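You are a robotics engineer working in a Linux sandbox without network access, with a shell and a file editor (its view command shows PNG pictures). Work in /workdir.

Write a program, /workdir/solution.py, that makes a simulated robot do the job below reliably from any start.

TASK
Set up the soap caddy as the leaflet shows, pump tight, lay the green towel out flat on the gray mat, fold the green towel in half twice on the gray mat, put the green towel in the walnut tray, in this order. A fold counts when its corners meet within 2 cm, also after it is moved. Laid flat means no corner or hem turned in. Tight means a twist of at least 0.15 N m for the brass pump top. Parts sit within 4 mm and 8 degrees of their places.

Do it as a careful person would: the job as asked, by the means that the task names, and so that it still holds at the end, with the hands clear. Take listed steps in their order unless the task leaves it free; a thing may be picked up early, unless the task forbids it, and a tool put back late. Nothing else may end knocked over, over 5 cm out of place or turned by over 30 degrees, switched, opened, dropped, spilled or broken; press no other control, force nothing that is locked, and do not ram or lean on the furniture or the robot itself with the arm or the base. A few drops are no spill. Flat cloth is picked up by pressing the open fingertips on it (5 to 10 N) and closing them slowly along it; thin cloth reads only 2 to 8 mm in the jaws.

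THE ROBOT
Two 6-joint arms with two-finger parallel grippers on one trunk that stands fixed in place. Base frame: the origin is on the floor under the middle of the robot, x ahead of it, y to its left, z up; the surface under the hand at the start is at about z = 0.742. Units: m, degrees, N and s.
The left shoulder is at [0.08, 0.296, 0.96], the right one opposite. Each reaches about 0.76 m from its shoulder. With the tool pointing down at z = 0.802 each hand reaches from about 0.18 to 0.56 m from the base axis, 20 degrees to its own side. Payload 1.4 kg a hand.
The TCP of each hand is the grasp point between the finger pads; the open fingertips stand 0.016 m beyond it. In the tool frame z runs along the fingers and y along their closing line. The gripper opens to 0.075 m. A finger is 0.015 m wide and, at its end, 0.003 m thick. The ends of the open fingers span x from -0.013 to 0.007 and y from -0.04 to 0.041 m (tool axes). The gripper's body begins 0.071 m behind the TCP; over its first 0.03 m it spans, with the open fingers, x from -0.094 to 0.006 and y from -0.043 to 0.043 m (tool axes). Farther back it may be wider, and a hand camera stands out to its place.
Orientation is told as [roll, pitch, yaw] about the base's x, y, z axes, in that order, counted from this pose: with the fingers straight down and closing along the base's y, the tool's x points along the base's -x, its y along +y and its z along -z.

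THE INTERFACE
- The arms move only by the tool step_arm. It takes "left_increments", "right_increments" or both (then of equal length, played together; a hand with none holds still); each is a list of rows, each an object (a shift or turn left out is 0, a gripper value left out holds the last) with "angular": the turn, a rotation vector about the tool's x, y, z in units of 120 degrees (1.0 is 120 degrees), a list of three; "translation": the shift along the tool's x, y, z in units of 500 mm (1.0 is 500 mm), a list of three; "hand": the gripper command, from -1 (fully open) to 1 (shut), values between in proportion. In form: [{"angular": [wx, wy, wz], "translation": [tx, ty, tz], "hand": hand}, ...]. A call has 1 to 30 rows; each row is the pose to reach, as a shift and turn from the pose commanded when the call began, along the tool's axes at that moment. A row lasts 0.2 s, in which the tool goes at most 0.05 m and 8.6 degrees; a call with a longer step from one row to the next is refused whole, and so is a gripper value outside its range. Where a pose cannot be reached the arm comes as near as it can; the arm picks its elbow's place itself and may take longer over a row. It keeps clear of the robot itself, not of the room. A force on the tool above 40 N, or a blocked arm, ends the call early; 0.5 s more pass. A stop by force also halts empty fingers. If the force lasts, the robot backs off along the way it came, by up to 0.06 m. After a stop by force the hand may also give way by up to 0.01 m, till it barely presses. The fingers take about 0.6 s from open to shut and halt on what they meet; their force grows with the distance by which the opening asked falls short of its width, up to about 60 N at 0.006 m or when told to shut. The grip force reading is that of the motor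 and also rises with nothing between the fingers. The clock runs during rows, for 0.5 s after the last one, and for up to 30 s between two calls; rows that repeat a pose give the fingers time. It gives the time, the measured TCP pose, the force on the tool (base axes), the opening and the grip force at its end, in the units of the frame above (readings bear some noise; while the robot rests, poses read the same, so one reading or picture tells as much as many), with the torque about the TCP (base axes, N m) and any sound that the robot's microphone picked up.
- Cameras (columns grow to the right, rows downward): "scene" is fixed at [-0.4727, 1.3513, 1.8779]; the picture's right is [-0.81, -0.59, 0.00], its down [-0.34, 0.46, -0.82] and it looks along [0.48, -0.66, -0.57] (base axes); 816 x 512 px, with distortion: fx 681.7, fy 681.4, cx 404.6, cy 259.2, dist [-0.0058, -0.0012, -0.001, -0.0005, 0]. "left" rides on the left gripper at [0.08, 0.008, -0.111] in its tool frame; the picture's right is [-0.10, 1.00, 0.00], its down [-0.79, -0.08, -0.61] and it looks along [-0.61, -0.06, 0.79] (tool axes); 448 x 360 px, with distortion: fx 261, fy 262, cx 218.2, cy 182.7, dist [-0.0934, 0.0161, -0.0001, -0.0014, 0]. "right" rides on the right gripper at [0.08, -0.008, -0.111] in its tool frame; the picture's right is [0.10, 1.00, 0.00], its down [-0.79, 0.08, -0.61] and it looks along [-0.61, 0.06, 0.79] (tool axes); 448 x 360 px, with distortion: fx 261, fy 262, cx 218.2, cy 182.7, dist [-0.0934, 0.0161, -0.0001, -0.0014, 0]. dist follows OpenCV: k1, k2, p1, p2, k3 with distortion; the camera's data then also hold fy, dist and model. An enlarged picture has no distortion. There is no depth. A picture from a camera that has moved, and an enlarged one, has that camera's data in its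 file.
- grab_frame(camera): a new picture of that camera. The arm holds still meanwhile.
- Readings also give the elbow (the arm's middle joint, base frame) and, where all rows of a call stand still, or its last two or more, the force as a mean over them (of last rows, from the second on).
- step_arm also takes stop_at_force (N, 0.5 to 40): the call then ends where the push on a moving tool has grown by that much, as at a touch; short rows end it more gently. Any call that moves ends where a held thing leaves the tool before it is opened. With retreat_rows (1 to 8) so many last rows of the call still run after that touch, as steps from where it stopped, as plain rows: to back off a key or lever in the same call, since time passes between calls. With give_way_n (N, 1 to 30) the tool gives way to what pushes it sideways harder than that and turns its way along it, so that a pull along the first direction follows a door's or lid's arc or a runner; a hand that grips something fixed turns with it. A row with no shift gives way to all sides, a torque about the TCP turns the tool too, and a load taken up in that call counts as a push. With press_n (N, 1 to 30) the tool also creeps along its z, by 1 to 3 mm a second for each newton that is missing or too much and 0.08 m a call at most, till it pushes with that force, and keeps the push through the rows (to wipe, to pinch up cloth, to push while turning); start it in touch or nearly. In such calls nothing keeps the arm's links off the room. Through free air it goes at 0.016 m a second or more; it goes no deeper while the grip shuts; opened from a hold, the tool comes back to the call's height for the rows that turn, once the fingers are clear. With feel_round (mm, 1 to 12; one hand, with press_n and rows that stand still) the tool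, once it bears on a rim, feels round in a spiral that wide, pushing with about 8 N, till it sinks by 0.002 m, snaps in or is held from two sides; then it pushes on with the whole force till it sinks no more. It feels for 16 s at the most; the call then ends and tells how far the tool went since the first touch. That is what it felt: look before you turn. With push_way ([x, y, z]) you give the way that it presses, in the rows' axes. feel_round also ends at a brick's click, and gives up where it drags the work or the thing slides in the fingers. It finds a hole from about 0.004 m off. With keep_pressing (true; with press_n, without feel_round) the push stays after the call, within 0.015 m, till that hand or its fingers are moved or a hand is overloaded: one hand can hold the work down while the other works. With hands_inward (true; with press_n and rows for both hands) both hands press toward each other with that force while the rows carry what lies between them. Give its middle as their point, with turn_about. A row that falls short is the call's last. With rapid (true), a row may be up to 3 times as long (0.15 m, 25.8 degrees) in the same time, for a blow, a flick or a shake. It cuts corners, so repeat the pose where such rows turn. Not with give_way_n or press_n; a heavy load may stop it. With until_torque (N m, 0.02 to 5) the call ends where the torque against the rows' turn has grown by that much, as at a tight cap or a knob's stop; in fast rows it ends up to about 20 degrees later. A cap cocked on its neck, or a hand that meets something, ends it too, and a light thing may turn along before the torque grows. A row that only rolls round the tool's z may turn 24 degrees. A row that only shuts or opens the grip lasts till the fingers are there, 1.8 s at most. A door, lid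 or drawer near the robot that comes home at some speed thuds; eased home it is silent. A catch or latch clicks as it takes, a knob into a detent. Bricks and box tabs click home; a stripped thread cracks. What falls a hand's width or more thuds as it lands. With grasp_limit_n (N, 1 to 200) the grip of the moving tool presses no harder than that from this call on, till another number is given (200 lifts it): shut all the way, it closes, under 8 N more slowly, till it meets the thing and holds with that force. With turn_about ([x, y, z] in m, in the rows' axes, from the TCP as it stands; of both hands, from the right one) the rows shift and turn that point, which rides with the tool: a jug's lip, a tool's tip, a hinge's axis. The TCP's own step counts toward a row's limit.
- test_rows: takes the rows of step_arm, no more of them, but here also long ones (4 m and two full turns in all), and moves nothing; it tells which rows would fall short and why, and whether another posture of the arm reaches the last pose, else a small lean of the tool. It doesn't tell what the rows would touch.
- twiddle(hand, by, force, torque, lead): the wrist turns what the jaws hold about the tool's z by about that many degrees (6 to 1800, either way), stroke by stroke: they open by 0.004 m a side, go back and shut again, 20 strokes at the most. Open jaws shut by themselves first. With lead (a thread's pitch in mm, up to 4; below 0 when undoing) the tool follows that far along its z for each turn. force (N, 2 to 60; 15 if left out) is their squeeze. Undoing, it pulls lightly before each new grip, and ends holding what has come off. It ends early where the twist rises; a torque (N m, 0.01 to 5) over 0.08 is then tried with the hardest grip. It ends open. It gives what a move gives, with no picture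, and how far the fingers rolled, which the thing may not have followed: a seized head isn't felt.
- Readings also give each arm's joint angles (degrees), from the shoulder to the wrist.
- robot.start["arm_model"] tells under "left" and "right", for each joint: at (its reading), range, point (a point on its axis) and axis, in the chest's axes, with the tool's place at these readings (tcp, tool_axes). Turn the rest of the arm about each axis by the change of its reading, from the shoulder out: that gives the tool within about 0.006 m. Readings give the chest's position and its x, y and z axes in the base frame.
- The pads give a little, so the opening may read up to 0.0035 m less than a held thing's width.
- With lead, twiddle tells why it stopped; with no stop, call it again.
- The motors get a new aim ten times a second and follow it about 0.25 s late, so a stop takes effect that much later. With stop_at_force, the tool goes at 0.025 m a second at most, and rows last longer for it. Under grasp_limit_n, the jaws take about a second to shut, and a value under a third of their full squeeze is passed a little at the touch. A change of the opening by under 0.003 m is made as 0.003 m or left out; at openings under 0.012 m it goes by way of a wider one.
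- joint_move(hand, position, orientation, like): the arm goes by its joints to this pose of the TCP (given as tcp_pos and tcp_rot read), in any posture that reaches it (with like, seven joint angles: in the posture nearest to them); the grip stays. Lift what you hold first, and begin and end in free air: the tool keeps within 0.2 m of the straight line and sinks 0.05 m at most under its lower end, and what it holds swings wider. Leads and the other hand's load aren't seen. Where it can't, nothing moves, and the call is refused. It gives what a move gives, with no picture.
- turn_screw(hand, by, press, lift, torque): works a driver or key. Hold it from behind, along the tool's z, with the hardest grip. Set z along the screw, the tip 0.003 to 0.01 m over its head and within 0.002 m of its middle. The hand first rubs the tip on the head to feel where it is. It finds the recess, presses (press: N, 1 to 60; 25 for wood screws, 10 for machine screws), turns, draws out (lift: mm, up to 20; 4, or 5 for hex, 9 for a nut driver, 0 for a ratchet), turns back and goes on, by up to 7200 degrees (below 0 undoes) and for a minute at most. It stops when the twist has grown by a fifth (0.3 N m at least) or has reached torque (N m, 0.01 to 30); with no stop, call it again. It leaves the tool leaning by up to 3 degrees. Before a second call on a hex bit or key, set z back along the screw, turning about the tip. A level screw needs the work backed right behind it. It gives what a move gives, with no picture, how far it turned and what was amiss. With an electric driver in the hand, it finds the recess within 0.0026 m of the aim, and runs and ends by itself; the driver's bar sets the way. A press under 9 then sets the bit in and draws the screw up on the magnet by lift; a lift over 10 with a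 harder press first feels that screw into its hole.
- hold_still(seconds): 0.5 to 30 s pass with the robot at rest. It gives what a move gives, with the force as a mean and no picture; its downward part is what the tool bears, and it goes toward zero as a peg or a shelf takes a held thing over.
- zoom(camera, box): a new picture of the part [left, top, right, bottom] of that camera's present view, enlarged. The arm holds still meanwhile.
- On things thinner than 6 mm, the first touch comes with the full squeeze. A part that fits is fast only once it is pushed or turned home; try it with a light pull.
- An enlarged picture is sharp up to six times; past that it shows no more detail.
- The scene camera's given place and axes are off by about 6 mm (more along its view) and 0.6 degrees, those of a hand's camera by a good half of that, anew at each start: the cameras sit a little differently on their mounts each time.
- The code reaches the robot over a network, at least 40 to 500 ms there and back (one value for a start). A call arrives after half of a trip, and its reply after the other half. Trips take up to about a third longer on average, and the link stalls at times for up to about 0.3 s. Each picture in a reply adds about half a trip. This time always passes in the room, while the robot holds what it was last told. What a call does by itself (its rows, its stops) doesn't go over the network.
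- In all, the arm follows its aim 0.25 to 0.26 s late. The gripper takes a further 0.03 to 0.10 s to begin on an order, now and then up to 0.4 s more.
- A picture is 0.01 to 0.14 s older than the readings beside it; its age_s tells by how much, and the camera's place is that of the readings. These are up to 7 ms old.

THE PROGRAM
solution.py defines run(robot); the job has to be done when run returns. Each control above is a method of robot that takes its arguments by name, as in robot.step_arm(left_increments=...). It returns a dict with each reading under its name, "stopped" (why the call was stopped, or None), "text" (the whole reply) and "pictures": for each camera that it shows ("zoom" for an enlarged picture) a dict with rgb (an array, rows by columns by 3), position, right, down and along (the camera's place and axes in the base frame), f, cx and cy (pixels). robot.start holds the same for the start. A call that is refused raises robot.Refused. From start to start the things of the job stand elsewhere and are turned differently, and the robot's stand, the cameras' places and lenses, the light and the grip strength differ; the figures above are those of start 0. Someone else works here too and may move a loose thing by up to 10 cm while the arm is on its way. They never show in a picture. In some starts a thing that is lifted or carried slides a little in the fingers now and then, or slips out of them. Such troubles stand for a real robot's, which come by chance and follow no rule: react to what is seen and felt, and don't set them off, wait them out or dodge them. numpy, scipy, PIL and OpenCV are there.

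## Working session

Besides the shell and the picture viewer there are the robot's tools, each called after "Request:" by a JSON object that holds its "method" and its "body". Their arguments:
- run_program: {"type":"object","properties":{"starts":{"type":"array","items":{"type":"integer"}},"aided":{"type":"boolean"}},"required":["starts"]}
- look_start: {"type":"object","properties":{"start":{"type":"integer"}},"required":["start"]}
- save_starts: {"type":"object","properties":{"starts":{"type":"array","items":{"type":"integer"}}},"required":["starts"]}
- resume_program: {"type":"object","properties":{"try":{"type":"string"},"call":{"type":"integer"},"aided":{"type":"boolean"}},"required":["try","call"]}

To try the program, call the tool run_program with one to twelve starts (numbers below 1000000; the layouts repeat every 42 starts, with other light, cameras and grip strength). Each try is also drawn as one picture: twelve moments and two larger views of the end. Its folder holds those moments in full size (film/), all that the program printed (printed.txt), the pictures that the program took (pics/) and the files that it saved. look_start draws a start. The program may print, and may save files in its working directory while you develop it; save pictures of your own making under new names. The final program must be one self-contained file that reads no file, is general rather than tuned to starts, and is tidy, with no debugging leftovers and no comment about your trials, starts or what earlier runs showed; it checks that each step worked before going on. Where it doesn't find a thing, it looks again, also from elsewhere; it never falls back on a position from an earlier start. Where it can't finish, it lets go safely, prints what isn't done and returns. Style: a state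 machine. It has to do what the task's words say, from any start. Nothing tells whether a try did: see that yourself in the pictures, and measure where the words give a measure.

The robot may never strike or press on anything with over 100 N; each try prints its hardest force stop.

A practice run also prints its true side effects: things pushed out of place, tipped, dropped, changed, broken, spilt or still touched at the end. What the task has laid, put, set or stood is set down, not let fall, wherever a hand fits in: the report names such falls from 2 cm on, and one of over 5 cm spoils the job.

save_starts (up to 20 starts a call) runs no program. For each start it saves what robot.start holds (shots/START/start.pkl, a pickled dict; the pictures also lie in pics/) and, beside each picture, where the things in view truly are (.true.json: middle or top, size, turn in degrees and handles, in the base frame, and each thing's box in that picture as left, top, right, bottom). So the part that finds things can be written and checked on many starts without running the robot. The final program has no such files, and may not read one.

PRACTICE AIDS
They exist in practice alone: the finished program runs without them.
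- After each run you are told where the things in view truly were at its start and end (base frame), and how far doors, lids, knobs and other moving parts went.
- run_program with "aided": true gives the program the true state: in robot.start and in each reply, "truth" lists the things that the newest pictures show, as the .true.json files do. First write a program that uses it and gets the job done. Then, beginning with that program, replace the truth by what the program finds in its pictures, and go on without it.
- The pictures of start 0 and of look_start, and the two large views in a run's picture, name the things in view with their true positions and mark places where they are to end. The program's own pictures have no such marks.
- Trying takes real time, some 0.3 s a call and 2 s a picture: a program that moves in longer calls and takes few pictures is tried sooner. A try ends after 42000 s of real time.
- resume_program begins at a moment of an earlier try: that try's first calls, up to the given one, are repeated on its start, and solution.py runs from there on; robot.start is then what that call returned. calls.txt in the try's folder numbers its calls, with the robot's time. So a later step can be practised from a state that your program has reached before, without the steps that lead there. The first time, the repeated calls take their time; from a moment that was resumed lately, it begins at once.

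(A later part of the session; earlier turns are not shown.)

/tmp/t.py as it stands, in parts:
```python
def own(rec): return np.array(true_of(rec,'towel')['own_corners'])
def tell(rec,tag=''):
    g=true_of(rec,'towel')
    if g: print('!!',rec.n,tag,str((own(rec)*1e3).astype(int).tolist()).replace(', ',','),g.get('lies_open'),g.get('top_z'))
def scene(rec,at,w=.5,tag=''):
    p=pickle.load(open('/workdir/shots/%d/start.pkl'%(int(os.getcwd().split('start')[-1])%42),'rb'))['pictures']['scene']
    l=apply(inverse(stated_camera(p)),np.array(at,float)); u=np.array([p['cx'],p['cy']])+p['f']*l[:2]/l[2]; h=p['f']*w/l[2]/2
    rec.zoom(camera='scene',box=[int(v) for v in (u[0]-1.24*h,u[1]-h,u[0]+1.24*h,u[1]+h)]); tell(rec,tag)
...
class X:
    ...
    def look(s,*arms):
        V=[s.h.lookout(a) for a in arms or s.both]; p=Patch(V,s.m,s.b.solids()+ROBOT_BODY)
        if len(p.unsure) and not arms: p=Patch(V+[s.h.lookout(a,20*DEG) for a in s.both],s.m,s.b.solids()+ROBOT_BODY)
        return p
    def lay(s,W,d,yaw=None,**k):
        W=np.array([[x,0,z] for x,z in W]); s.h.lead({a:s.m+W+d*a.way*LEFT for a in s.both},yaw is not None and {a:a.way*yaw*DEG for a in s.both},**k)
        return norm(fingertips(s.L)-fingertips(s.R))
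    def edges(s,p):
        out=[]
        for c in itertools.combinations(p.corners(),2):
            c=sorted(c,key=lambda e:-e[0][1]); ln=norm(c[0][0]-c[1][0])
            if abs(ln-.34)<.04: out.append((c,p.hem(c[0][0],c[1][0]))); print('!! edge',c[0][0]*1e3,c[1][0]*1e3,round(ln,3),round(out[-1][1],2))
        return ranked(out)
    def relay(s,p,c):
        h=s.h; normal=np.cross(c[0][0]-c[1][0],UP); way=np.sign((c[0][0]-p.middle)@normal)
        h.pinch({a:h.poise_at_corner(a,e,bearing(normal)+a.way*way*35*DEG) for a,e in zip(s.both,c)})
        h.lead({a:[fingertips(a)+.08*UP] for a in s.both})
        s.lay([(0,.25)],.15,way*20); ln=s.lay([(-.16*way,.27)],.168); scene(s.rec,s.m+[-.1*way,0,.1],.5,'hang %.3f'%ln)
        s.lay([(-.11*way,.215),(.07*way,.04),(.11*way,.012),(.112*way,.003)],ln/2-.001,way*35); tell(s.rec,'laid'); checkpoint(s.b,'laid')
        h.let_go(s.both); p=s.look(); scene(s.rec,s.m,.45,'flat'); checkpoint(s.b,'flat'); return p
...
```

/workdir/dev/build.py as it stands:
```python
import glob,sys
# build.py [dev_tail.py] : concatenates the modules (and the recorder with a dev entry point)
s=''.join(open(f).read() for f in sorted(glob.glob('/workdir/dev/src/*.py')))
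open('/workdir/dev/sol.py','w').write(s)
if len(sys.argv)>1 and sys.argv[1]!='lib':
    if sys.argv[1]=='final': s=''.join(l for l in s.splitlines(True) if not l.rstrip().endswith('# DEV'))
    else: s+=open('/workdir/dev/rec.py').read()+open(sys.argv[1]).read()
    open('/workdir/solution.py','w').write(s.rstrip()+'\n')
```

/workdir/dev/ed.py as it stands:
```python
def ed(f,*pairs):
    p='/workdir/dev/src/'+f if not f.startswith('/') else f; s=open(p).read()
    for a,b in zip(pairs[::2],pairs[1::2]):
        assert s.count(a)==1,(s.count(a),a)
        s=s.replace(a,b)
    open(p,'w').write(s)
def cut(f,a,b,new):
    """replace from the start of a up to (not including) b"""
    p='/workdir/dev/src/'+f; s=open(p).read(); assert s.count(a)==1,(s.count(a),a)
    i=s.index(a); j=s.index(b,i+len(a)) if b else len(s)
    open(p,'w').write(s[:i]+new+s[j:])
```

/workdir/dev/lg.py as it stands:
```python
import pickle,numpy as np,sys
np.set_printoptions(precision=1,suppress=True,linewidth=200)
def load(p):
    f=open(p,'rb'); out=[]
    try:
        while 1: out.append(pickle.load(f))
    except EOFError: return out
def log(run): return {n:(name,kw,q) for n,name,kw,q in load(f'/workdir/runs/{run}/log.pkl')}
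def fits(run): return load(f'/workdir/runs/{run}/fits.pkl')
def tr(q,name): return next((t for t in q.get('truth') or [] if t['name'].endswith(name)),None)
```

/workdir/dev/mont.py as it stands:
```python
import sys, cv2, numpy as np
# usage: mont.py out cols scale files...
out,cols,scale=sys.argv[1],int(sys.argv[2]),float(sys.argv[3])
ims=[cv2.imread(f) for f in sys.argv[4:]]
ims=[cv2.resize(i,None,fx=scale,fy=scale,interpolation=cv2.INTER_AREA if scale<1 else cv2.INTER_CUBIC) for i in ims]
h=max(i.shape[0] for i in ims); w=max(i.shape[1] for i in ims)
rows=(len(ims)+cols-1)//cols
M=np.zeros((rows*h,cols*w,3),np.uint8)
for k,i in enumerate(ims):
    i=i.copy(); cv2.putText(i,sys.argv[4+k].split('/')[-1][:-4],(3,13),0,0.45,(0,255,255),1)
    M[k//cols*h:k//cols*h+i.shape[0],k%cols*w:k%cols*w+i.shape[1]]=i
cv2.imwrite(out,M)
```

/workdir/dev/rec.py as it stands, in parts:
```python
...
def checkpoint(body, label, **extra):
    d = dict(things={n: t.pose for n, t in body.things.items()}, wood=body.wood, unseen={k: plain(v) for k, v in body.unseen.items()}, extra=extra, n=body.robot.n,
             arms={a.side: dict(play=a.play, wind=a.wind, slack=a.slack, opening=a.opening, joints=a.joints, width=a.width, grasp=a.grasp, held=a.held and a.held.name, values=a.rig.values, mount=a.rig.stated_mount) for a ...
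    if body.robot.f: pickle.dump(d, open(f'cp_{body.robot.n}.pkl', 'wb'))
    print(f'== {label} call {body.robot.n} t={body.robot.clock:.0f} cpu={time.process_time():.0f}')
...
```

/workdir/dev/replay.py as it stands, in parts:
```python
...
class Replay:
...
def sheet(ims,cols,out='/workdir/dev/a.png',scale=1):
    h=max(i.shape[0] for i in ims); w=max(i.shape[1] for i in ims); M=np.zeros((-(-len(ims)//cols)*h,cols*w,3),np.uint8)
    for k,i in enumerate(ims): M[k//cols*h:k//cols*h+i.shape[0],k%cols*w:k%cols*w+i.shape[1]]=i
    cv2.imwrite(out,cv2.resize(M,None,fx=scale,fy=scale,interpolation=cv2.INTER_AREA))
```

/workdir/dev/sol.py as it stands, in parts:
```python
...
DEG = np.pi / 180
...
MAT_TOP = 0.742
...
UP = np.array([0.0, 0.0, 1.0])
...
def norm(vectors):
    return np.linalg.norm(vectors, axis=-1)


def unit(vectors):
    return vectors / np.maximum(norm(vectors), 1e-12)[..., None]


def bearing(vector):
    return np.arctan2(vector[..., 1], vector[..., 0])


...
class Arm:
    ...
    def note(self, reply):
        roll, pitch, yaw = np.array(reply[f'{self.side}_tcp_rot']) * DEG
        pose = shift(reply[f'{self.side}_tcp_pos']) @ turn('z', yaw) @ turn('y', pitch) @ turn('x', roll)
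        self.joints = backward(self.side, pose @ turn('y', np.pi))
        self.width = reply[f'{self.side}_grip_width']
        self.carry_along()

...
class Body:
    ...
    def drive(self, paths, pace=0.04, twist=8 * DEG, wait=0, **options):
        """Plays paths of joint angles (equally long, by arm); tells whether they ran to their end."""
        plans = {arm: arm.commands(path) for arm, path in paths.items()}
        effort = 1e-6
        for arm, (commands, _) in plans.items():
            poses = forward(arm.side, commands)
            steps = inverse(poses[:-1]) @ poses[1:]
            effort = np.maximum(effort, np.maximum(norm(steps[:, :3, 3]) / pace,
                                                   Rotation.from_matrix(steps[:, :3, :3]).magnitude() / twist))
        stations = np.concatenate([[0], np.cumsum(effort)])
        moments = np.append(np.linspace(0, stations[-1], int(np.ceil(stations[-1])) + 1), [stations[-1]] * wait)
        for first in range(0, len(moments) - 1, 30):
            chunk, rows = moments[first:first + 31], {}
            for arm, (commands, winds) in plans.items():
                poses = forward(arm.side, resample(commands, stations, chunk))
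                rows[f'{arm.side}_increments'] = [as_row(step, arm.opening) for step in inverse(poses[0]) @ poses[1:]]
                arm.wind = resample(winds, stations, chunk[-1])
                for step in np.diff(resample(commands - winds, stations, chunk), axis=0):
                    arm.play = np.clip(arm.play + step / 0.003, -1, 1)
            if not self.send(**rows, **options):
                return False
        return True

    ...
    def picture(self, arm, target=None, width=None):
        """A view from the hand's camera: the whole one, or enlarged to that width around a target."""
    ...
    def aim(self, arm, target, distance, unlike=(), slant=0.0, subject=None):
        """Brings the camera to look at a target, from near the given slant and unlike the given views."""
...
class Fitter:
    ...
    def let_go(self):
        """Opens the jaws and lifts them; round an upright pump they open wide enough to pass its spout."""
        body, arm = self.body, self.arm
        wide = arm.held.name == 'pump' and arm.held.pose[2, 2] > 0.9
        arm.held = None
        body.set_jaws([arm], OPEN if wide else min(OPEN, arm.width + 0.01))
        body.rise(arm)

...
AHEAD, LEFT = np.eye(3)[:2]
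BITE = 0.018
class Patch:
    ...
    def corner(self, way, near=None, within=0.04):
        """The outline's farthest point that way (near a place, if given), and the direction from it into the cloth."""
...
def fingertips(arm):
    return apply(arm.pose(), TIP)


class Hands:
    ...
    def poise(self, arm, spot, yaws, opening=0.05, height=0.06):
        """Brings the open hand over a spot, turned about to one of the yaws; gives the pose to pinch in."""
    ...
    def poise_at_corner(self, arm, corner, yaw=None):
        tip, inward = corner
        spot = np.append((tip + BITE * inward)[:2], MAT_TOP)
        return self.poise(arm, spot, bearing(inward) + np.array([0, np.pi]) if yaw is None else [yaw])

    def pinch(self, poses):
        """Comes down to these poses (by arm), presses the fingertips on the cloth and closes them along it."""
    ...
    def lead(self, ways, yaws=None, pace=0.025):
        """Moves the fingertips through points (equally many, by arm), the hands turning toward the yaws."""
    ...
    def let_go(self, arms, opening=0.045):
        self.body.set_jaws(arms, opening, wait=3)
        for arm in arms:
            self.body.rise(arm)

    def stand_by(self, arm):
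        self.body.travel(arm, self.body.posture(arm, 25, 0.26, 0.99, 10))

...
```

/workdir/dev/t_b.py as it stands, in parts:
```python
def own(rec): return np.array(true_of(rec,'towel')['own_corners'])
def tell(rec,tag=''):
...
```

View /workdir/dev/a.png

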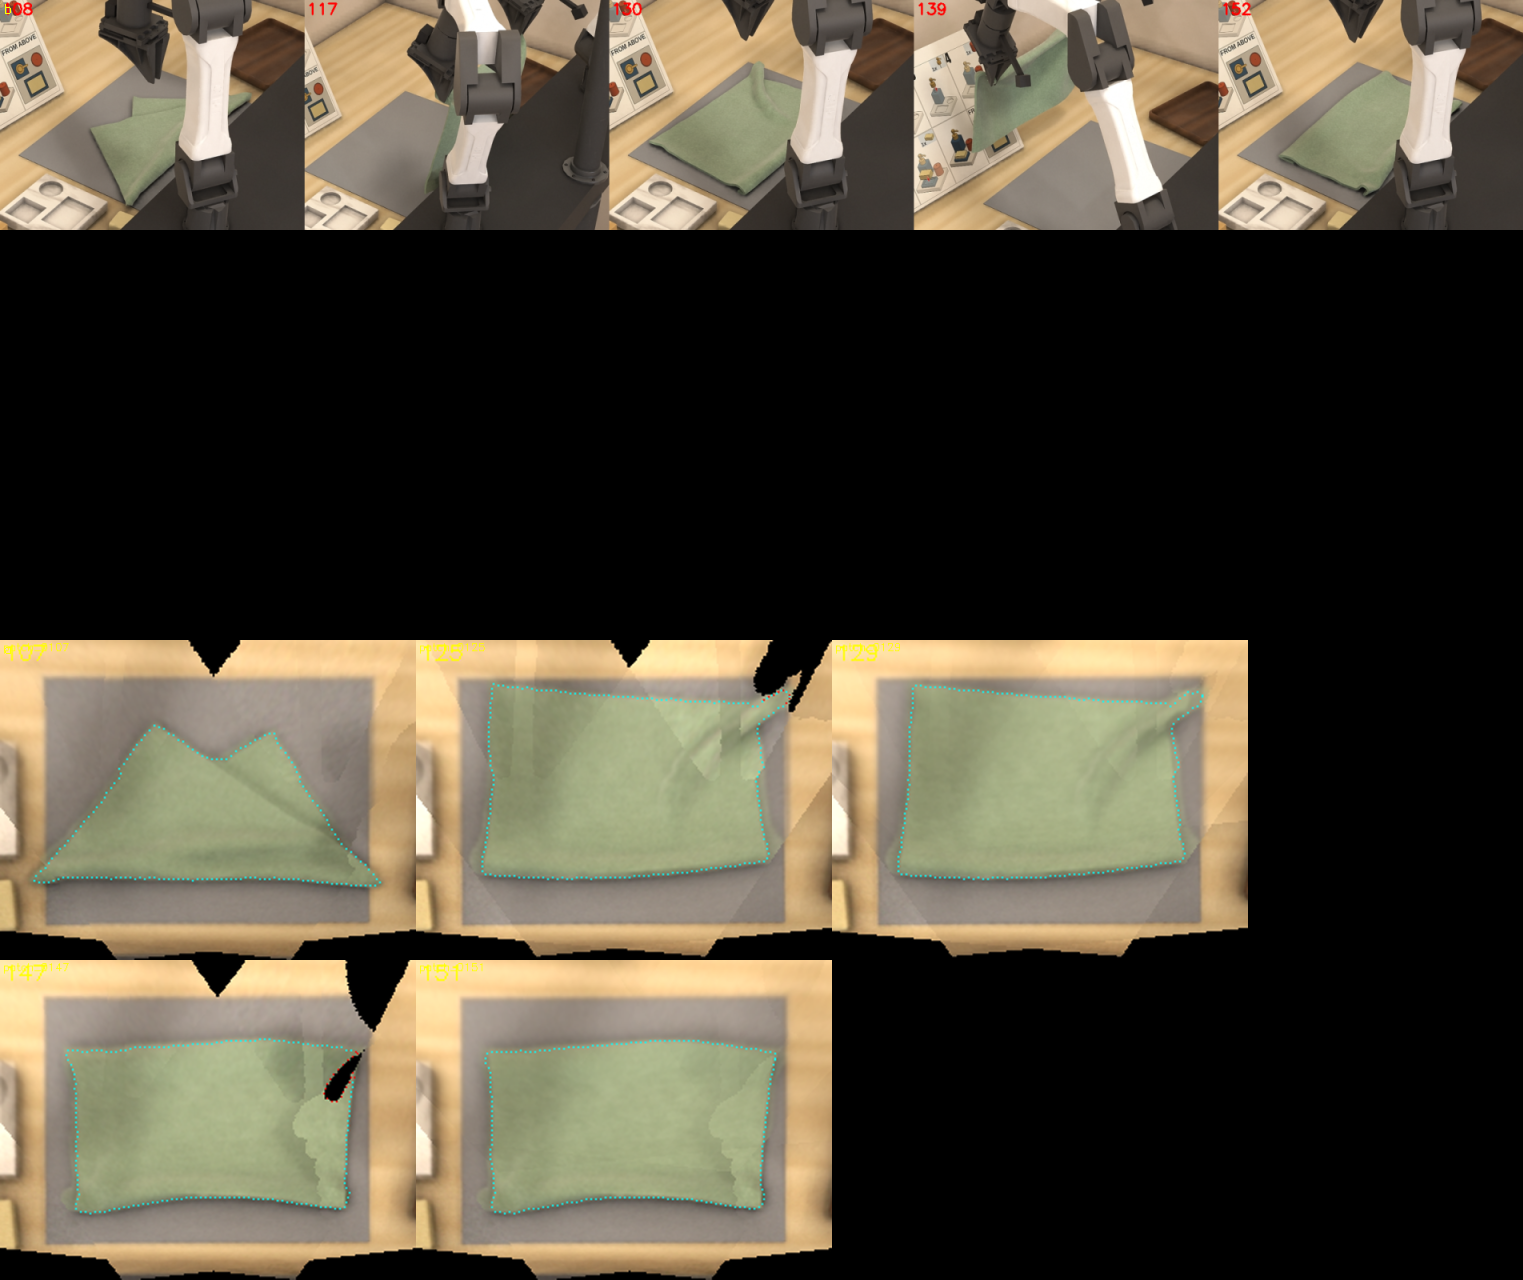

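```bash
cd /workdir/dev; export OMP_NUM_THREADS=1; python - <<'E'
from ed import *
ed('/workdir/dev/x2.py',"ln=s.lay([(-.16*way,.27)],.168)","ln=s.lay([(-.17*way,.25)],.168)",
"[(-.11*way,.215),(.07*way,.04),(.11*way,.012),(.112*way,.003)]","[(x*way,z) for x,z in ((-.165,.22),(-.08,.19),(0,.135),(.06,.07),(.1,.02),(.115,.003))]")
E
cat > t_c.py <<'E'
def main(rec):
    x=X(rec,'032_start0/cp_108.pkl'); h,m=x.h,x.m
    p=x.look(); p=x.relay(p,x.edges(p)[0][0])
    E=x.edges(p); p=x.relay(p,min(E,key=lambda e:e[0][0][0][0]+e[0][1][0][0])[0]); x.edges(p)
E
cat > v.sh <<'E'
# v.sh run [scale] : scene zooms and patches -> a.png
cd /workdir/dev; python - "$@" <<'P'
from replay import *
run=sys.argv[1]; r=Replay(run); ims=[]; lo,hi=map(int,(sys.argv[3] if len(sys.argv)>3 else '0-9999').split('-'))
for n,f in r.files.items():
    if r.log[n][2]['camera']=='scene' or (r.log[n][2]['box']!=[0,0,448,360] and len(sys.argv)>4):
        im=cv2.imread(f); im=cv2.resize(im,(round(im.shape[1]*300/im.shape[0]),300),interpolation=cv2.INTER_AREA); c=max(0,(im.shape[1]-390)//2); im=im[:,c:c+390].copy(); cv2.putText(im,str(n),(3,22),0,.8,(0,0,255),2); ims.append((n,im))
P={int(f[-8:-4]):f for f in glob.glob(r.dir+'/patch_*.png')}
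ims+=[(n,cv2.resize(cv2.imread(f),(390,300),interpolation=cv2.INTER_CUBIC)) for n,f in P.items() if n+4 not in P]
ims=[i for n,i in sorted(ims,key=lambda e:e[0]) if lo<=n<=hi]; sc=float(sys.argv[2]) if len(sys.argv)>2 else 1
sheet(ims,min(len(ims),int(4/sc)),scale=sc)
P
E
cat x.py x2.py t_c.py > /tmp/t.py; python build.py /tmp/t.py
```

```text
(no output)
```

Request:
{"method": "resume_program", "body": {"try": "032_start0", "call": 108, "aided": true}}

```text
start 0: the program ran to its end; ended at 284 s after 48 calls; force stops 0; side effects: none; picture: runs/033_start0/film.png
truly, at the start (base frame, m): square soap bottle middle [0.246, 0.501, 0.785], turned -20.0 degrees; votive candle middle [0.324, 0.486, 0.765], turned -176.0 degrees; soap dish middle [0.208, 0.345, 0.749], turned -14.0 degrees; guest soap middle [0.222, 0.265, 0.751], turned 6.0 degrees; brass pump top middle [0.443, 0.532, 0.755], turned -149.0 degrees; green towel middle [0.533, -0.331, 0.759], its own corners [[0.515, -0.233, 0.743], [0.481, -0.344, 0.743], [0.479, -0.415, 0.763], [0.588, -0.232, 0.743]], 34% lying open; gray mat top [0.355, 0.005, 0.742], turned -90.0 degrees; walnut tray top [0.293, -0.38, 0.746], turned -101.0 degrees; marble soap caddy middle [0.35, 0.31, 0.751], turned -90.0 degrees; pump stand middle [0.399, 0.433, 0.76], turned -90.0 degrees; soap caddy leaflet middle [0.685, 0.189, 0.873], turned -96.0 degrees; walnut tray middle [0.293, -0.38, 0.751], turned -101.0 degrees
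truly, at the end (base frame, m): square soap bottle middle [0.246, 0.501, 0.785], turned -20.0 degrees; votive candle middle [0.324, 0.486, 0.765], turned -176.0 degrees; soap dish middle [0.208, 0.345, 0.749], turned -14.0 degrees; guest soap middle [0.222, 0.265, 0.751], turned 6.0 degrees; brass pump top middle [0.443, 0.532, 0.755], turned -149.0 degrees; green towel middle [0.365, 0.002, 0.745], its own corners [[0.237, 0.172, 0.745], [0.225, -0.161, 0.746], [0.477, -0.18, 0.749], [0.492, 0.177, 0.745]], 96% lying open; gray mat top [0.355, 0.005, 0.742], turned -90.0 degrees; walnut tray top [0.293, -0.38, 0.746], turned -101.0 degrees; marble soap caddy middle [0.35, 0.31, 0.751], turned -90.0 degrees; walnut tray middle [0.293, -0.38, 0.751], turned -101.0 degrees; pump stand middle [0.399, 0.433, 0.76], turned -90.0 degrees
!! edge [254.6 220.9 746. ] [436.9 -78.1 746. ] 0.35 0.61
!! edge [445.6  66.9 746. ] [ 250.6 -211.1  746. ] 0.34 0.93
!! 121 hang 0.299 [[239,179,794],[242,-155,789],[200,-144,1012],[210,160,993]] 0.22 1.018
!! 122 laid [[236,178,747],[250,-178,745],[476,-154,765],[482,158,749]] 0.87 0.772
!! 134 flat [[234,178,747],[244,-178,745],[480,-177,760],[484,172,745]] 0.94 0.764
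!! edge [482.8 167.5 746. ] [ 491.6 -193.5  746. ] 0.361 1.0
!! edge [235.6 173.2 746. ] [ 246.6 -174.6  746. ] 0.348 0.67
!! 143 hang 0.308 [[505,166,980],[511,-156,979],[562,-163,792],[567,187,802]] 0.2 1.009
!! 144 laid [[239,166,756],[233,-158,751],[476,-180,747],[488,178,745]] 0.9 0.763
!! 156 flat [[237,172,745],[225,-161,746],[477,-180,749],[492,177,745]] 0.96 0.751
!! edge [489.6 173.1 746. ] [ 480.6 -186.1  746. ] 0.359 0.76
!! edge [239.1 166.9 746. ] [ 228.2 -158.1  746. ] 0.325 1.0
```

```bash
cd /workdir/dev; export OMP_NUM_THREADS=1; sh v.sh 033_start0
```

```text
(no output)
```

View /workdir/dev/a.png

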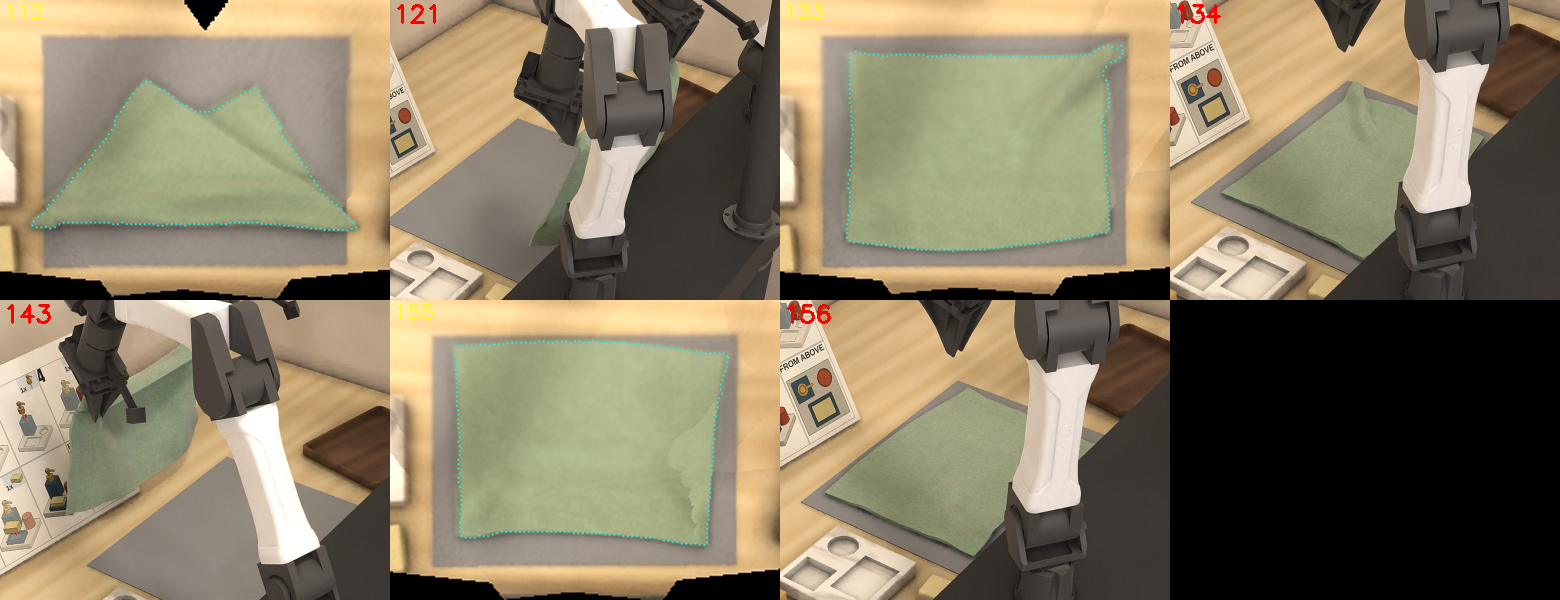

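```bash
cd /workdir/dev; export OMP_NUM_THREADS=1
cat > t_c.py <<'E'
def main(rec):
    x=X(rec,'033_start0/cp_156.pkl'); h,m,b=x.h,x.m,x.b
    v=int(os.path.basename(os.getcwd())[:3])-34
    y0,y1=[(35,-35),(0,0),(80,80)][v]
    p=x.look(); far={a:p.corner(unit(AHEAD+a.way*LEFT)) for a in x.both}; near={a:p.corner(unit(-AHEAD+a.way*LEFT)) for a in x.both}
    h.pinch({a:h.poise_at_corner(a,far[a],a.way*y0*DEG) for a in x.both})
    for a in x.both: b.picture(a,fingertips(a),.12)
    W={}
    for a in x.both:
        s=fingertips(a); e=near[a][0]+BITE*near[a][1]; s[2]=e[2]=MAT_TOP
        W[a]=[s+(e-s)*f+z*UP for f,z in ((.2,.05),(.5,.08),(.75,.05),(.97,.015),(1,.007))]
    h.lead(W,{a:a.way*y1*DEG for a in x.both},pace=.015); tell(rec,'over')
    for a in x.both: b.picture(a,fingertips(a),.12)
    h.let_go(x.both); p=x.look(); checkpoint(b,'fold1')
    for a in x.both: b.picture(a,near[a][0],.15)
    h.stand_by(x.L); scene(rec,m,.35,'fold1')
E
cat x.py x2.py t_c.py > /tmp/t.py; python build.py /tmp/t.py
```

```text
(no output)
```

Request:
{"method": "resume_program", "body": {"try": "033_start0", "call": 156, "aided": true}}

```text
start 0: the program ran to its end; ended at 331 s after 29 calls; force stops 0; side effects: none; picture: runs/034_start0/film.png
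truly, at the start (base frame, m): square soap bottle middle [0.246, 0.501, 0.785], turned -20.0 degrees; votive candle middle [0.324, 0.486, 0.765], turned -176.0 degrees; soap dish middle [0.208, 0.345, 0.749], turned -14.0 degrees; guest soap middle [0.222, 0.265, 0.751], turned 6.0 degrees; brass pump top middle [0.443, 0.532, 0.755], turned -149.0 degrees; green towel middle [0.533, -0.331, 0.759], its own corners [[0.515, -0.233, 0.743], [0.481, -0.344, 0.743], [0.479, -0.415, 0.763], [0.588, -0.232, 0.743]], 34% lying open; gray mat top [0.355, 0.005, 0.742], turned -90.0 degrees; walnut tray top [0.293, -0.38, 0.746], turned -101.0 degrees; marble soap caddy middle [0.35, 0.31, 0.751], turned -90.0 degrees; pump stand middle [0.399, 0.433, 0.76], turned -90.0 degrees; soap caddy leaflet middle [0.685, 0.189, 0.873], turned -96.0 degrees; walnut tray middle [0.293, -0.38, 0.751], turned -101.0 degrees
truly, at the end (base frame, m): square soap bottle middle [0.246, 0.501, 0.785], turned -20.0 degrees; votive candle middle [0.324, 0.486, 0.765], turned -176.0 degrees; soap dish middle [0.208, 0.345, 0.749], turned -14.0 degrees; guest soap middle [0.222, 0.265, 0.751], turned 6.0 degrees; brass pump top middle [0.443, 0.532, 0.755], turned -149.0 degrees; green towel middle [0.25, 0.006, 0.75], its own corners [[0.209, 0.182, 0.747], [0.176, -0.164, 0.743], [0.229, -0.155, 0.779], [0.243, 0.183, 0.766]], 45% lying open; gray mat top [0.355, 0.005, 0.742], turned -90.0 degrees; walnut tray top [0.293, -0.38, 0.746], turned -101.0 degrees; pump stand middle [0.399, 0.433, 0.76], turned -90.0 degrees; marble soap caddy middle [0.35, 0.31, 0.751], turned -90.0 degrees; walnut tray middle [0.293, -0.38, 0.751], turned -101.0 degrees
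!! 168 over [[240,186,748],[207,-171,745],[272,-129,758],[286,142,751]] 0.45 0.763
!! 185 fold1 [[209,182,747],[176,-164,743],[229,-155,779],[243,183,766]] 0.45 0.779
```

Request:
{"method": "resume_program", "body": {"try": "033_start0", "call": 156, "aided": true}}

```text
start 0: the program ran to its end; ended at 322 s after 25 calls; force stops 0; side effects: none; picture: runs/035_start0/film.png
truly, at the start (base frame, m): square soap bottle middle [0.246, 0.501, 0.785], turned -20.0 degrees; votive candle middle [0.324, 0.486, 0.765], turned -176.0 degrees; soap dish middle [0.208, 0.345, 0.749], turned -14.0 degrees; guest soap middle [0.222, 0.265, 0.751], turned 6.0 degrees; brass pump top middle [0.443, 0.532, 0.755], turned -149.0 degrees; green towel middle [0.533, -0.331, 0.759], its own corners [[0.515, -0.233, 0.743], [0.481, -0.344, 0.743], [0.479, -0.415, 0.763], [0.588, -0.232, 0.743]], 34% lying open; gray mat top [0.355, 0.005, 0.742], turned -90.0 degrees; walnut tray top [0.293, -0.38, 0.746], turned -101.0 degrees; marble soap caddy middle [0.35, 0.31, 0.751], turned -90.0 degrees; pump stand middle [0.399, 0.433, 0.76], turned -90.0 degrees; soap caddy leaflet middle [0.685, 0.189, 0.873], turned -96.0 degrees; walnut tray middle [0.293, -0.38, 0.751], turned -101.0 degrees
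truly, at the end (base frame, m): square soap bottle middle [0.246, 0.501, 0.785], turned -20.0 degrees; votive candle middle [0.324, 0.486, 0.765], turned -176.0 degrees; soap dish middle [0.208, 0.345, 0.749], turned -14.0 degrees; guest soap middle [0.222, 0.265, 0.751], turned 6.0 degrees; brass pump top middle [0.443, 0.532, 0.755], turned -149.0 degrees; green towel middle [0.272, 0.008, 0.75], its own corners [[0.194, 0.165, 0.747], [0.191, -0.15, 0.745], [0.256, -0.146, 0.774], [0.268, 0.178, 0.753]], 47% lying open; gray mat top [0.355, 0.005, 0.742], turned -90.0 degrees; walnut tray top [0.293, -0.38, 0.746], turned -101.0 degrees; pump stand middle [0.399, 0.433, 0.76], turned -90.0 degrees; marble soap caddy middle [0.35, 0.31, 0.751], turned -90.0 degrees; walnut tray middle [0.293, -0.38, 0.751], turned -101.0 degrees
!! 168 over [[214,179,747],[208,-163,747],[281,-151,757],[293,162,749]] 0.47 0.763
!! 181 fold1 [[194,165,747],[191,-150,745],[256,-146,774],[268,178,753]] 0.47 0.774
```

```bash
cd /workdir/dev; export OMP_NUM_THREADS=1; sh v.sh 034_start0 0.5 0-999 z; cp a.png b.png;  sh v.sh 035_start0 0.5 0-999 z; python mont.py a.png 1 1 b.png a.png
```

```text
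(no output)
```

View /workdir/dev/a.png

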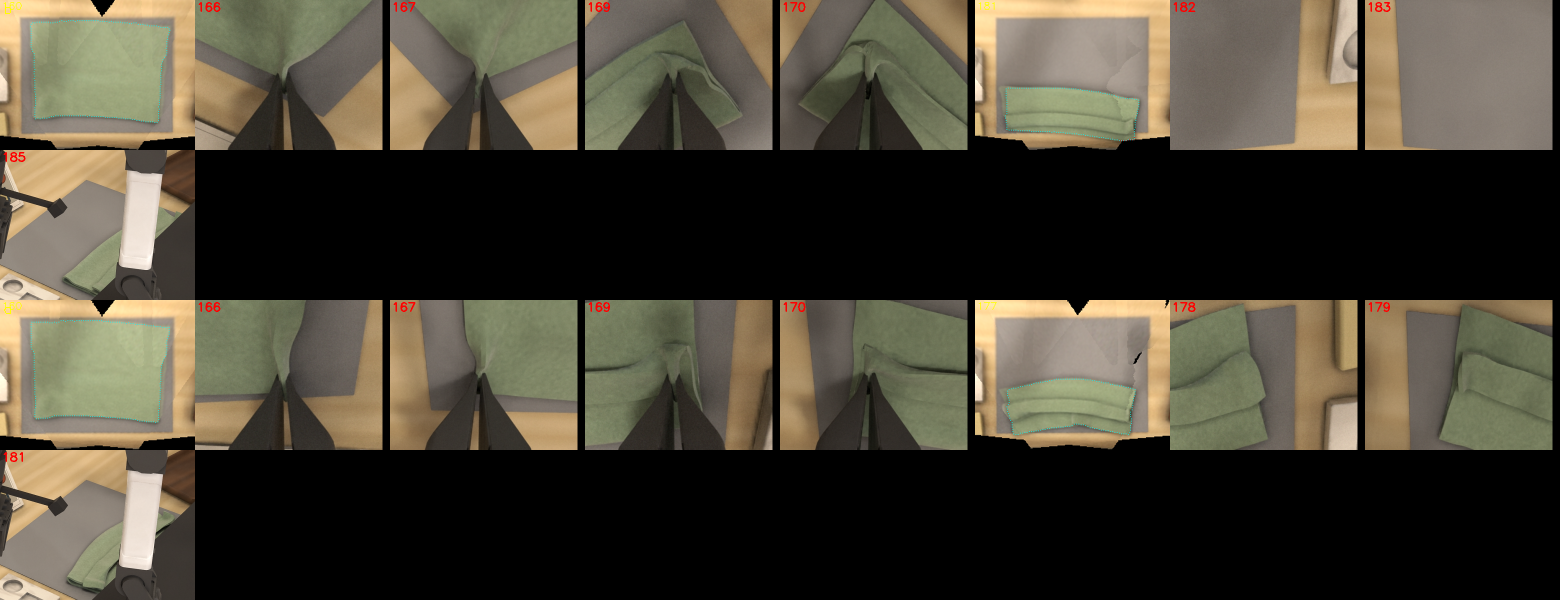

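```bash
cd /workdir/dev; export OMP_NUM_THREADS=1; cat > tc.py <<'E'
# tc.py run a-b : tool places and true towel corners per call
from lg import *
lo,hi=map(int,sys.argv[2].split('-')); mm=lambda v:str((np.array(v)*1e3).round().astype(int).tolist()).replace(' ','')
for n,(name,kw,r) in log(sys.argv[1]).items():
    t=tr(r,'towel')
    if lo<=n<=hi and name!='zoom':
        print(n,r.get('clock'),*[s[0]+mm(r[s+'_tcp_pos'])+'w%.1f'%(r[s+'_grip_width']*1e3) for s in ('left','right') if s+'_increments' in kw],t and mm(t['own_corners']),t and t['top_z'],(r['stopped'] or '')[:40])
E
python tc.py 034_start0 164-185; python tc.py 035_start0 168-185
```

```text
164 294.9 l[479,165,761]w50.3 r[467,-174,760]w49.6 [[237,172,745],[225,-161,746],[479,-179,747],[492,177,745]] 0.751 
165 308.3 l[488,154,760]w4.4 r[475,-164,758]w5.3 [[256,187,746],[236,-172,745],[485,-170,754],[503,163,744]] 0.758 
168 313.8 l[265,149,764]w4.4 r[259,-139,766]w4.8 [[240,186,748],[207,-171,745],[272,-129,758],[286,142,751]] 0.763 
171 315.4 l[267,156,765]w44.0 r[249,-148,767]w44.5 [[230,178,749],[186,-164,744],[251,-145,766],[276,144,755]] 0.766 
172 317.0 l[249,163,806]w44.5 [[208,182,747],[187,-165,744],[251,-145,766],[242,183,766]] 0.766 
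173 318.6 r[241,-150,805]w44.9 [[209,182,747],[176,-164,743],[229,-155,779],[243,183,766]] 0.779 
174 320.2 l[258,138,987]w15.5 [[209,182,747],[176,-164,743],[229,-155,779],[243,183,766]] 0.779 
176 321.9 r[260,-140,972]w14.8 [[209,182,747],[176,-164,743],[229,-155,779],[243,183,766]] 0.779 
178 324.4 l[290,142,1056]w15.5 [[209,182,747],[176,-164,743],[229,-155,779],[243,183,766]] 0.779 
180 325.7 r[297,-141,1045]w14.8 [[209,182,747],[176,-164,743],[229,-155,779],[243,183,766]] 0.779 
184 330.5 l[299,415,983]w15.5 [[209,182,747],[176,-164,743],[229,-155,779],[243,183,766]] 0.779 
168 309.6 l[278,156,764]w3.7 r[270,-152,765]w3.1 [[214,179,747],[208,-163,747],[281,-151,757],[293,162,749]] 0.763 
171 311.7 l[269,163,765]w44.7 r[259,-159,766]w44.7 [[204,167,746],[196,-151,745],[264,-148,756],[282,151,749]] 0.769 
172 313.2 l[251,168,800]w45.1 [[194,165,747],[196,-151,745],[264,-148,756],[268,178,753]] 0.77 
173 314.8 r[247,-162,800]w45.1 [[194,165,747],[191,-150,745],[256,-146,774],[268,178,753]] 0.774 
174 316.4 l[259,138,988]w15.0 [[194,165,747],[191,-150,745],[256,-146,774],[268,178,753]] 0.774 
176 318.3 r[261,-141,972]w15.0 [[194,165,747],[191,-150,745],[256,-146,774],[268,178,753]] 0.774 
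180 322.3 l[299,414,988]w15.0 [[194,165,747],[191,-150,745],[256,-146,774],[268,178,753]] 0.774 
```

```bash
cd /workdir/dev; export OMP_NUM_THREADS=1
cat > t_c.py <<'E'
def main(rec):
    x=X(rec,'033_start0/cp_156.pkl'); h,m,b=x.h,x.m,x.b
    v=int(os.path.basename(os.getcwd())[:3])-36
    p=x.look(); far={a:p.corner(unit(AHEAD+a.way*LEFT)) for a in x.both}; near={a:p.corner(unit(-AHEAD+a.way*LEFT)) for a in x.both}
    if v==0:
        h.pinch({a:h.poise_at_corner(a,near[a],-a.way*35*DEG) for a in x.both})
        x.lay([(-.08,.1),(-.05,.25)],.15); ln=x.lay([(-.17,.25)],.165); tell(rec,'hang %.3f'%ln)
        x.lay([(-.165,.22),(-.08,.19),(0,.135),(.04,.09)],ln/2-.002); scene(rec,m,.35,'out')
        x.lay([(0,.08),(-.05,.055),(-.08,.035)],ln/2-.002,-35,pace=.015); scene(rec,m,.35,'back')
        for a in x.both: b.picture(a,fingertips(a),.12)
        c=own(rec); G={x.L:fingertips(x.L)+(c[3]-c[0])*AHEAD,x.R:fingertips(x.R)+(c[2]-c[1])*AHEAD}
    else:
        h.pinch({a:h.poise(a,np.append((far[a][0]-.006*AHEAD-.02*a.way*LEFT)[:2],MAT_TOP),[-a.way*90*DEG],.035) for a in x.both})
        for a in x.both: b.picture(a,fingertips(a),.12)
        ln=norm(fingertips(x.L)-fingertips(x.R))
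        x.lay([(.08,.05),(0,.085)],ln/2,pace=.015);x.lay([(-.05,.055),(-.08,.035)],ln/2,pace=.015); scene(rec,m,.35,'back')
        c=own(rec); G={x.L:fingertips(x.L)*[0,1,1]+(c[0]+.02)*AHEAD,x.R:fingertips(x.R)*[0,1,1]+(c[1]+.02)*AHEAD}
    for z in (.025,.025,.011):
        h.lead({a:[np.append(G[a][:2],MAT_TOP+z)] for a in x.both},pace=.01)
    tell(rec,'over')
    for a in x.both: b.picture(a,fingertips(a),.12)
    h.let_go(x.both); p=x.look(); checkpoint(b,'fold1')
    h.stand_by(x.L); scene(rec,m,.35,'fold1')
E
cat x.py x2.py t_c.py > /tmp/t.py; python build.py /tmp/t.py
```

```text
(no output)
```

Request:
{"method": "resume_program", "body": {"try": "033_start0", "call": 156, "aided": true}}

```text
start 0: the program ran to its end; ended at 327 s after 32 calls; force stops 0; side effects: none; picture: runs/036_start0/film.png
truly, at the start (base frame, m): square soap bottle middle [0.246, 0.501, 0.785], turned -20.0 degrees; votive candle middle [0.324, 0.486, 0.765], turned -176.0 degrees; soap dish middle [0.208, 0.345, 0.749], turned -14.0 degrees; guest soap middle [0.222, 0.265, 0.751], turned 6.0 degrees; brass pump top middle [0.443, 0.532, 0.755], turned -149.0 degrees; green towel middle [0.533, -0.331, 0.759], its own corners [[0.515, -0.233, 0.743], [0.481, -0.344, 0.743], [0.479, -0.415, 0.763], [0.588, -0.232, 0.743]], 34% lying open; gray mat top [0.355, 0.005, 0.742], turned -90.0 degrees; walnut tray top [0.293, -0.38, 0.746], turned -101.0 degrees; marble soap caddy middle [0.35, 0.31, 0.751], turned -90.0 degrees; pump stand middle [0.399, 0.433, 0.76], turned -90.0 degrees; soap caddy leaflet middle [0.685, 0.189, 0.873], turned -96.0 degrees; walnut tray middle [0.293, -0.38, 0.751], turned -101.0 degrees
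truly, at the end (base frame, m): square soap bottle middle [0.246, 0.501, 0.785], turned -20.0 degrees; votive candle middle [0.324, 0.486, 0.765], turned -176.0 degrees; soap dish middle [0.208, 0.345, 0.749], turned -14.0 degrees; guest soap middle [0.222, 0.265, 0.751], turned 6.0 degrees; brass pump top middle [0.443, 0.532, 0.755], turned -149.0 degrees; green towel middle [0.31, 0.016, 0.751], its own corners [[0.331, 0.171, 0.757], [0.209, -0.147, 0.752], [0.2, -0.13, 0.745], [0.331, 0.174, 0.745]], 50% lying open; gray mat top [0.355, 0.005, 0.742], turned -90.0 degrees; walnut tray top [0.293, -0.38, 0.746], turned -101.0 degrees; pump stand middle [0.399, 0.433, 0.76], turned -90.0 degrees; marble soap caddy middle [0.35, 0.31, 0.751], turned -90.0 degrees; walnut tray middle [0.293, -0.38, 0.751], turned -101.0 degrees
!! 168 hang 0.308 [[171,172,1000],[177,-165,1002],[195,-137,768],[233,206,824]] 0.18 1.019
!! 170 out [[374,169,839],[376,-164,843],[225,-138,745],[331,174,745]] 0.66 0.854
!! 172 back [[262,172,785],[265,-162,790],[222,-137,745],[331,174,745]] 0.5 0.802
!! 177 over [[325,166,762],[229,-148,765],[215,-134,745],[331,174,745]] 0.49 0.778
!! 188 fold1 [[331,171,757],[209,-147,752],[200,-130,745],[331,174,745]] 0.5 0.784
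```

Request:
{"method": "resume_program", "body": {"try": "033_start0", "call": 156, "aided": true}}

```text
start 0: the program ran to its end; ended at 329 s after 28 calls; force stops 0; side effects: none; picture: runs/037_start0/film.png
truly, at the start (base frame, m): square soap bottle middle [0.246, 0.501, 0.785], turned -20.0 degrees; votive candle middle [0.324, 0.486, 0.765], turned -176.0 degrees; soap dish middle [0.208, 0.345, 0.749], turned -14.0 degrees; guest soap middle [0.222, 0.265, 0.751], turned 6.0 degrees; brass pump top middle [0.443, 0.532, 0.755], turned -149.0 degrees; green towel middle [0.533, -0.331, 0.759], its own corners [[0.515, -0.233, 0.743], [0.481, -0.344, 0.743], [0.479, -0.415, 0.763], [0.588, -0.232, 0.743]], 34% lying open; gray mat top [0.355, 0.005, 0.742], turned -90.0 degrees; walnut tray top [0.293, -0.38, 0.746], turned -101.0 degrees; marble soap caddy middle [0.35, 0.31, 0.751], turned -90.0 degrees; pump stand middle [0.399, 0.433, 0.76], turned -90.0 degrees; soap caddy leaflet middle [0.685, 0.189, 0.873], turned -96.0 degrees; walnut tray middle [0.293, -0.38, 0.751], turned -101.0 degrees
truly, at the end (base frame, m): square soap bottle middle [0.246, 0.501, 0.785], turned -20.0 degrees; votive candle middle [0.324, 0.486, 0.765], turned -176.0 degrees; soap dish middle [0.208, 0.345, 0.749], turned -14.0 degrees; guest soap middle [0.222, 0.265, 0.751], turned 6.0 degrees; brass pump top middle [0.443, 0.532, 0.755], turned -149.0 degrees; green towel middle [0.291, 0.012, 0.748], its own corners [[0.237, 0.184, 0.745], [0.252, -0.169, 0.745], [0.233, -0.167, 0.746], [0.204, 0.183, 0.745]], 55% lying open; gray mat top [0.355, 0.005, 0.742], turned -90.0 degrees; walnut tray top [0.293, -0.38, 0.746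], turned -101.0 degrees; pump stand middle [0.399, 0.433, 0.76], turned -90.0 degrees; marble soap caddy middle [0.35, 0.31, 0.751], turned -90.0 degrees; walnut tray middle [0.293, -0.38, 0.751], turned -101.0 degrees
!! 170 back [[262,188,747],[250,-169,746],[274,-169,777],[276,182,774]] 0.46 0.79
!! 173 over [[258,179,744],[249,-170,745],[270,-166,755],[282,183,753]] 0.46 0.768
!! 184 fold1 [[237,184,745],[252,-169,745],[233,-167,746],[204,183,745]] 0.55 0.759
```

```bash
cd /workdir/dev; export OMP_NUM_THREADS=1; sh v.sh 036_start0 0.57 161-999 z; cp a.png b.png;  sh v.sh 037_start0 0.57 161-999 z; python mont.py a.png 1 1 b.png a.png
```

```text
(no output)
```

View /workdir/dev/a.png

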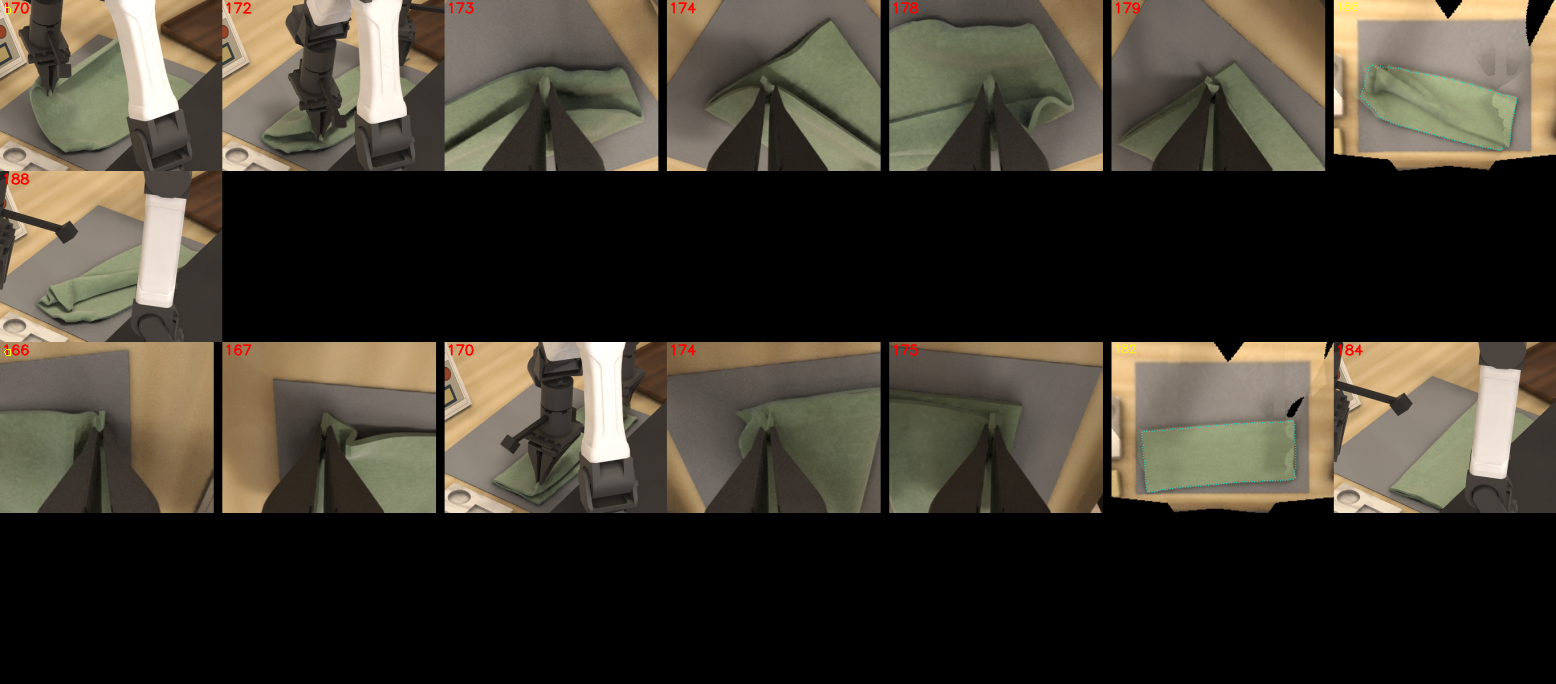

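```bash
cd /workdir/dev; export OMP_NUM_THREADS=1
cat > t_c.py <<'E'
def main(rec):
    x=X(rec,'033_start0/cp_156.pkl'); h,m,b=x.h,x.m,x.b
    p=x.look(); far={a:p.corner(unit(AHEAD+a.way*LEFT)) for a in x.both}; near={a:p.corner(unit(-AHEAD+a.way*LEFT)) for a in x.both}
    h.pinch({a:h.poise(a,np.append((far[a][0]-.006*AHEAD-.025*a.way*LEFT)[:2],MAT_TOP),[-a.way*90*DEG],.035) for a in x.both}); tell(rec,'pinched')
    ln=norm(fingertips(x.L)-fingertips(x.R))
    x.lay([(.08,.05),(0,.095)],ln/2,pace=.015);x.lay([(-.05,.065),(-.07,.045)],ln/2,pace=.015); tell(rec,'back')
    c=own(rec); G={x.L:fingertips(x.L)*[0,1,1]+(c[0]+.03)*AHEAD,x.R:fingertips(x.R)*[0,1,1]+(c[1]+.03)*AHEAD}
    for z in (.03,.02):
        h.lead({a:[np.append(G[a][:2],MAT_TOP+z)] for a in x.both},pace=.01)
    tell(rec,'over'); h.let_go(x.both,.025); p=x.look(); checkpoint(b,'fold1'); tell(rec,'fold1')
    c=own(rec); h.stand_by(x.L); a=x.R
    s=(p.corner(unit(AHEAD-LEFT))[0]+p.corner(unit(-AHEAD-LEFT))[0])/2; e=(p.corner(unit(AHEAD+LEFT))[0]+p.corner(unit(-AHEAD+LEFT))[0])/2; s[2]=e[2]=MAT_TOP; u=unit(e-s)
    h.pinch({a:h.poise(a,s+.01*u,[bearing(u)-np.pi/2],.05)}); b.picture(a); tell(rec,'pinched')
    h.lead({a:[s+f*u+z*UP for f,z in ((.06,.07),(.17,.14))]},pace=.015); scene(rec,m,.35,'up')
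    h.lead({a:[e-f*u+z*UP for f,z in ((.09,.09),(.04,.045))]},pace=.015); h.lead({a:[e-.04*u+.032*UP]},pace=.01); b.picture(a); scene(rec,m,.35,'over')
    h.let_go([a],.035); p=x.look(); checkpoint(b,'fold2')
    h.stand_by(x.L); scene(rec,m,.35,'fold2')
    b.aim(x.L,p.middle,.22,slant=55*DEG); b.picture(x.L,p.middle,.2)
E
cat x.py x2.py t_c.py > /tmp/t.py; python build.py /tmp/t.py; sed -i "s/(r.log\[n\]\[2\]\['box'\]!=\[0,0,448,360\] and len(sys.argv)>4)/(r.log[n][3]['pictures']['zoom']['position'][2]<1.05 and len(sys.argv)>4)/" v.sh
```

```text
(no output)
```

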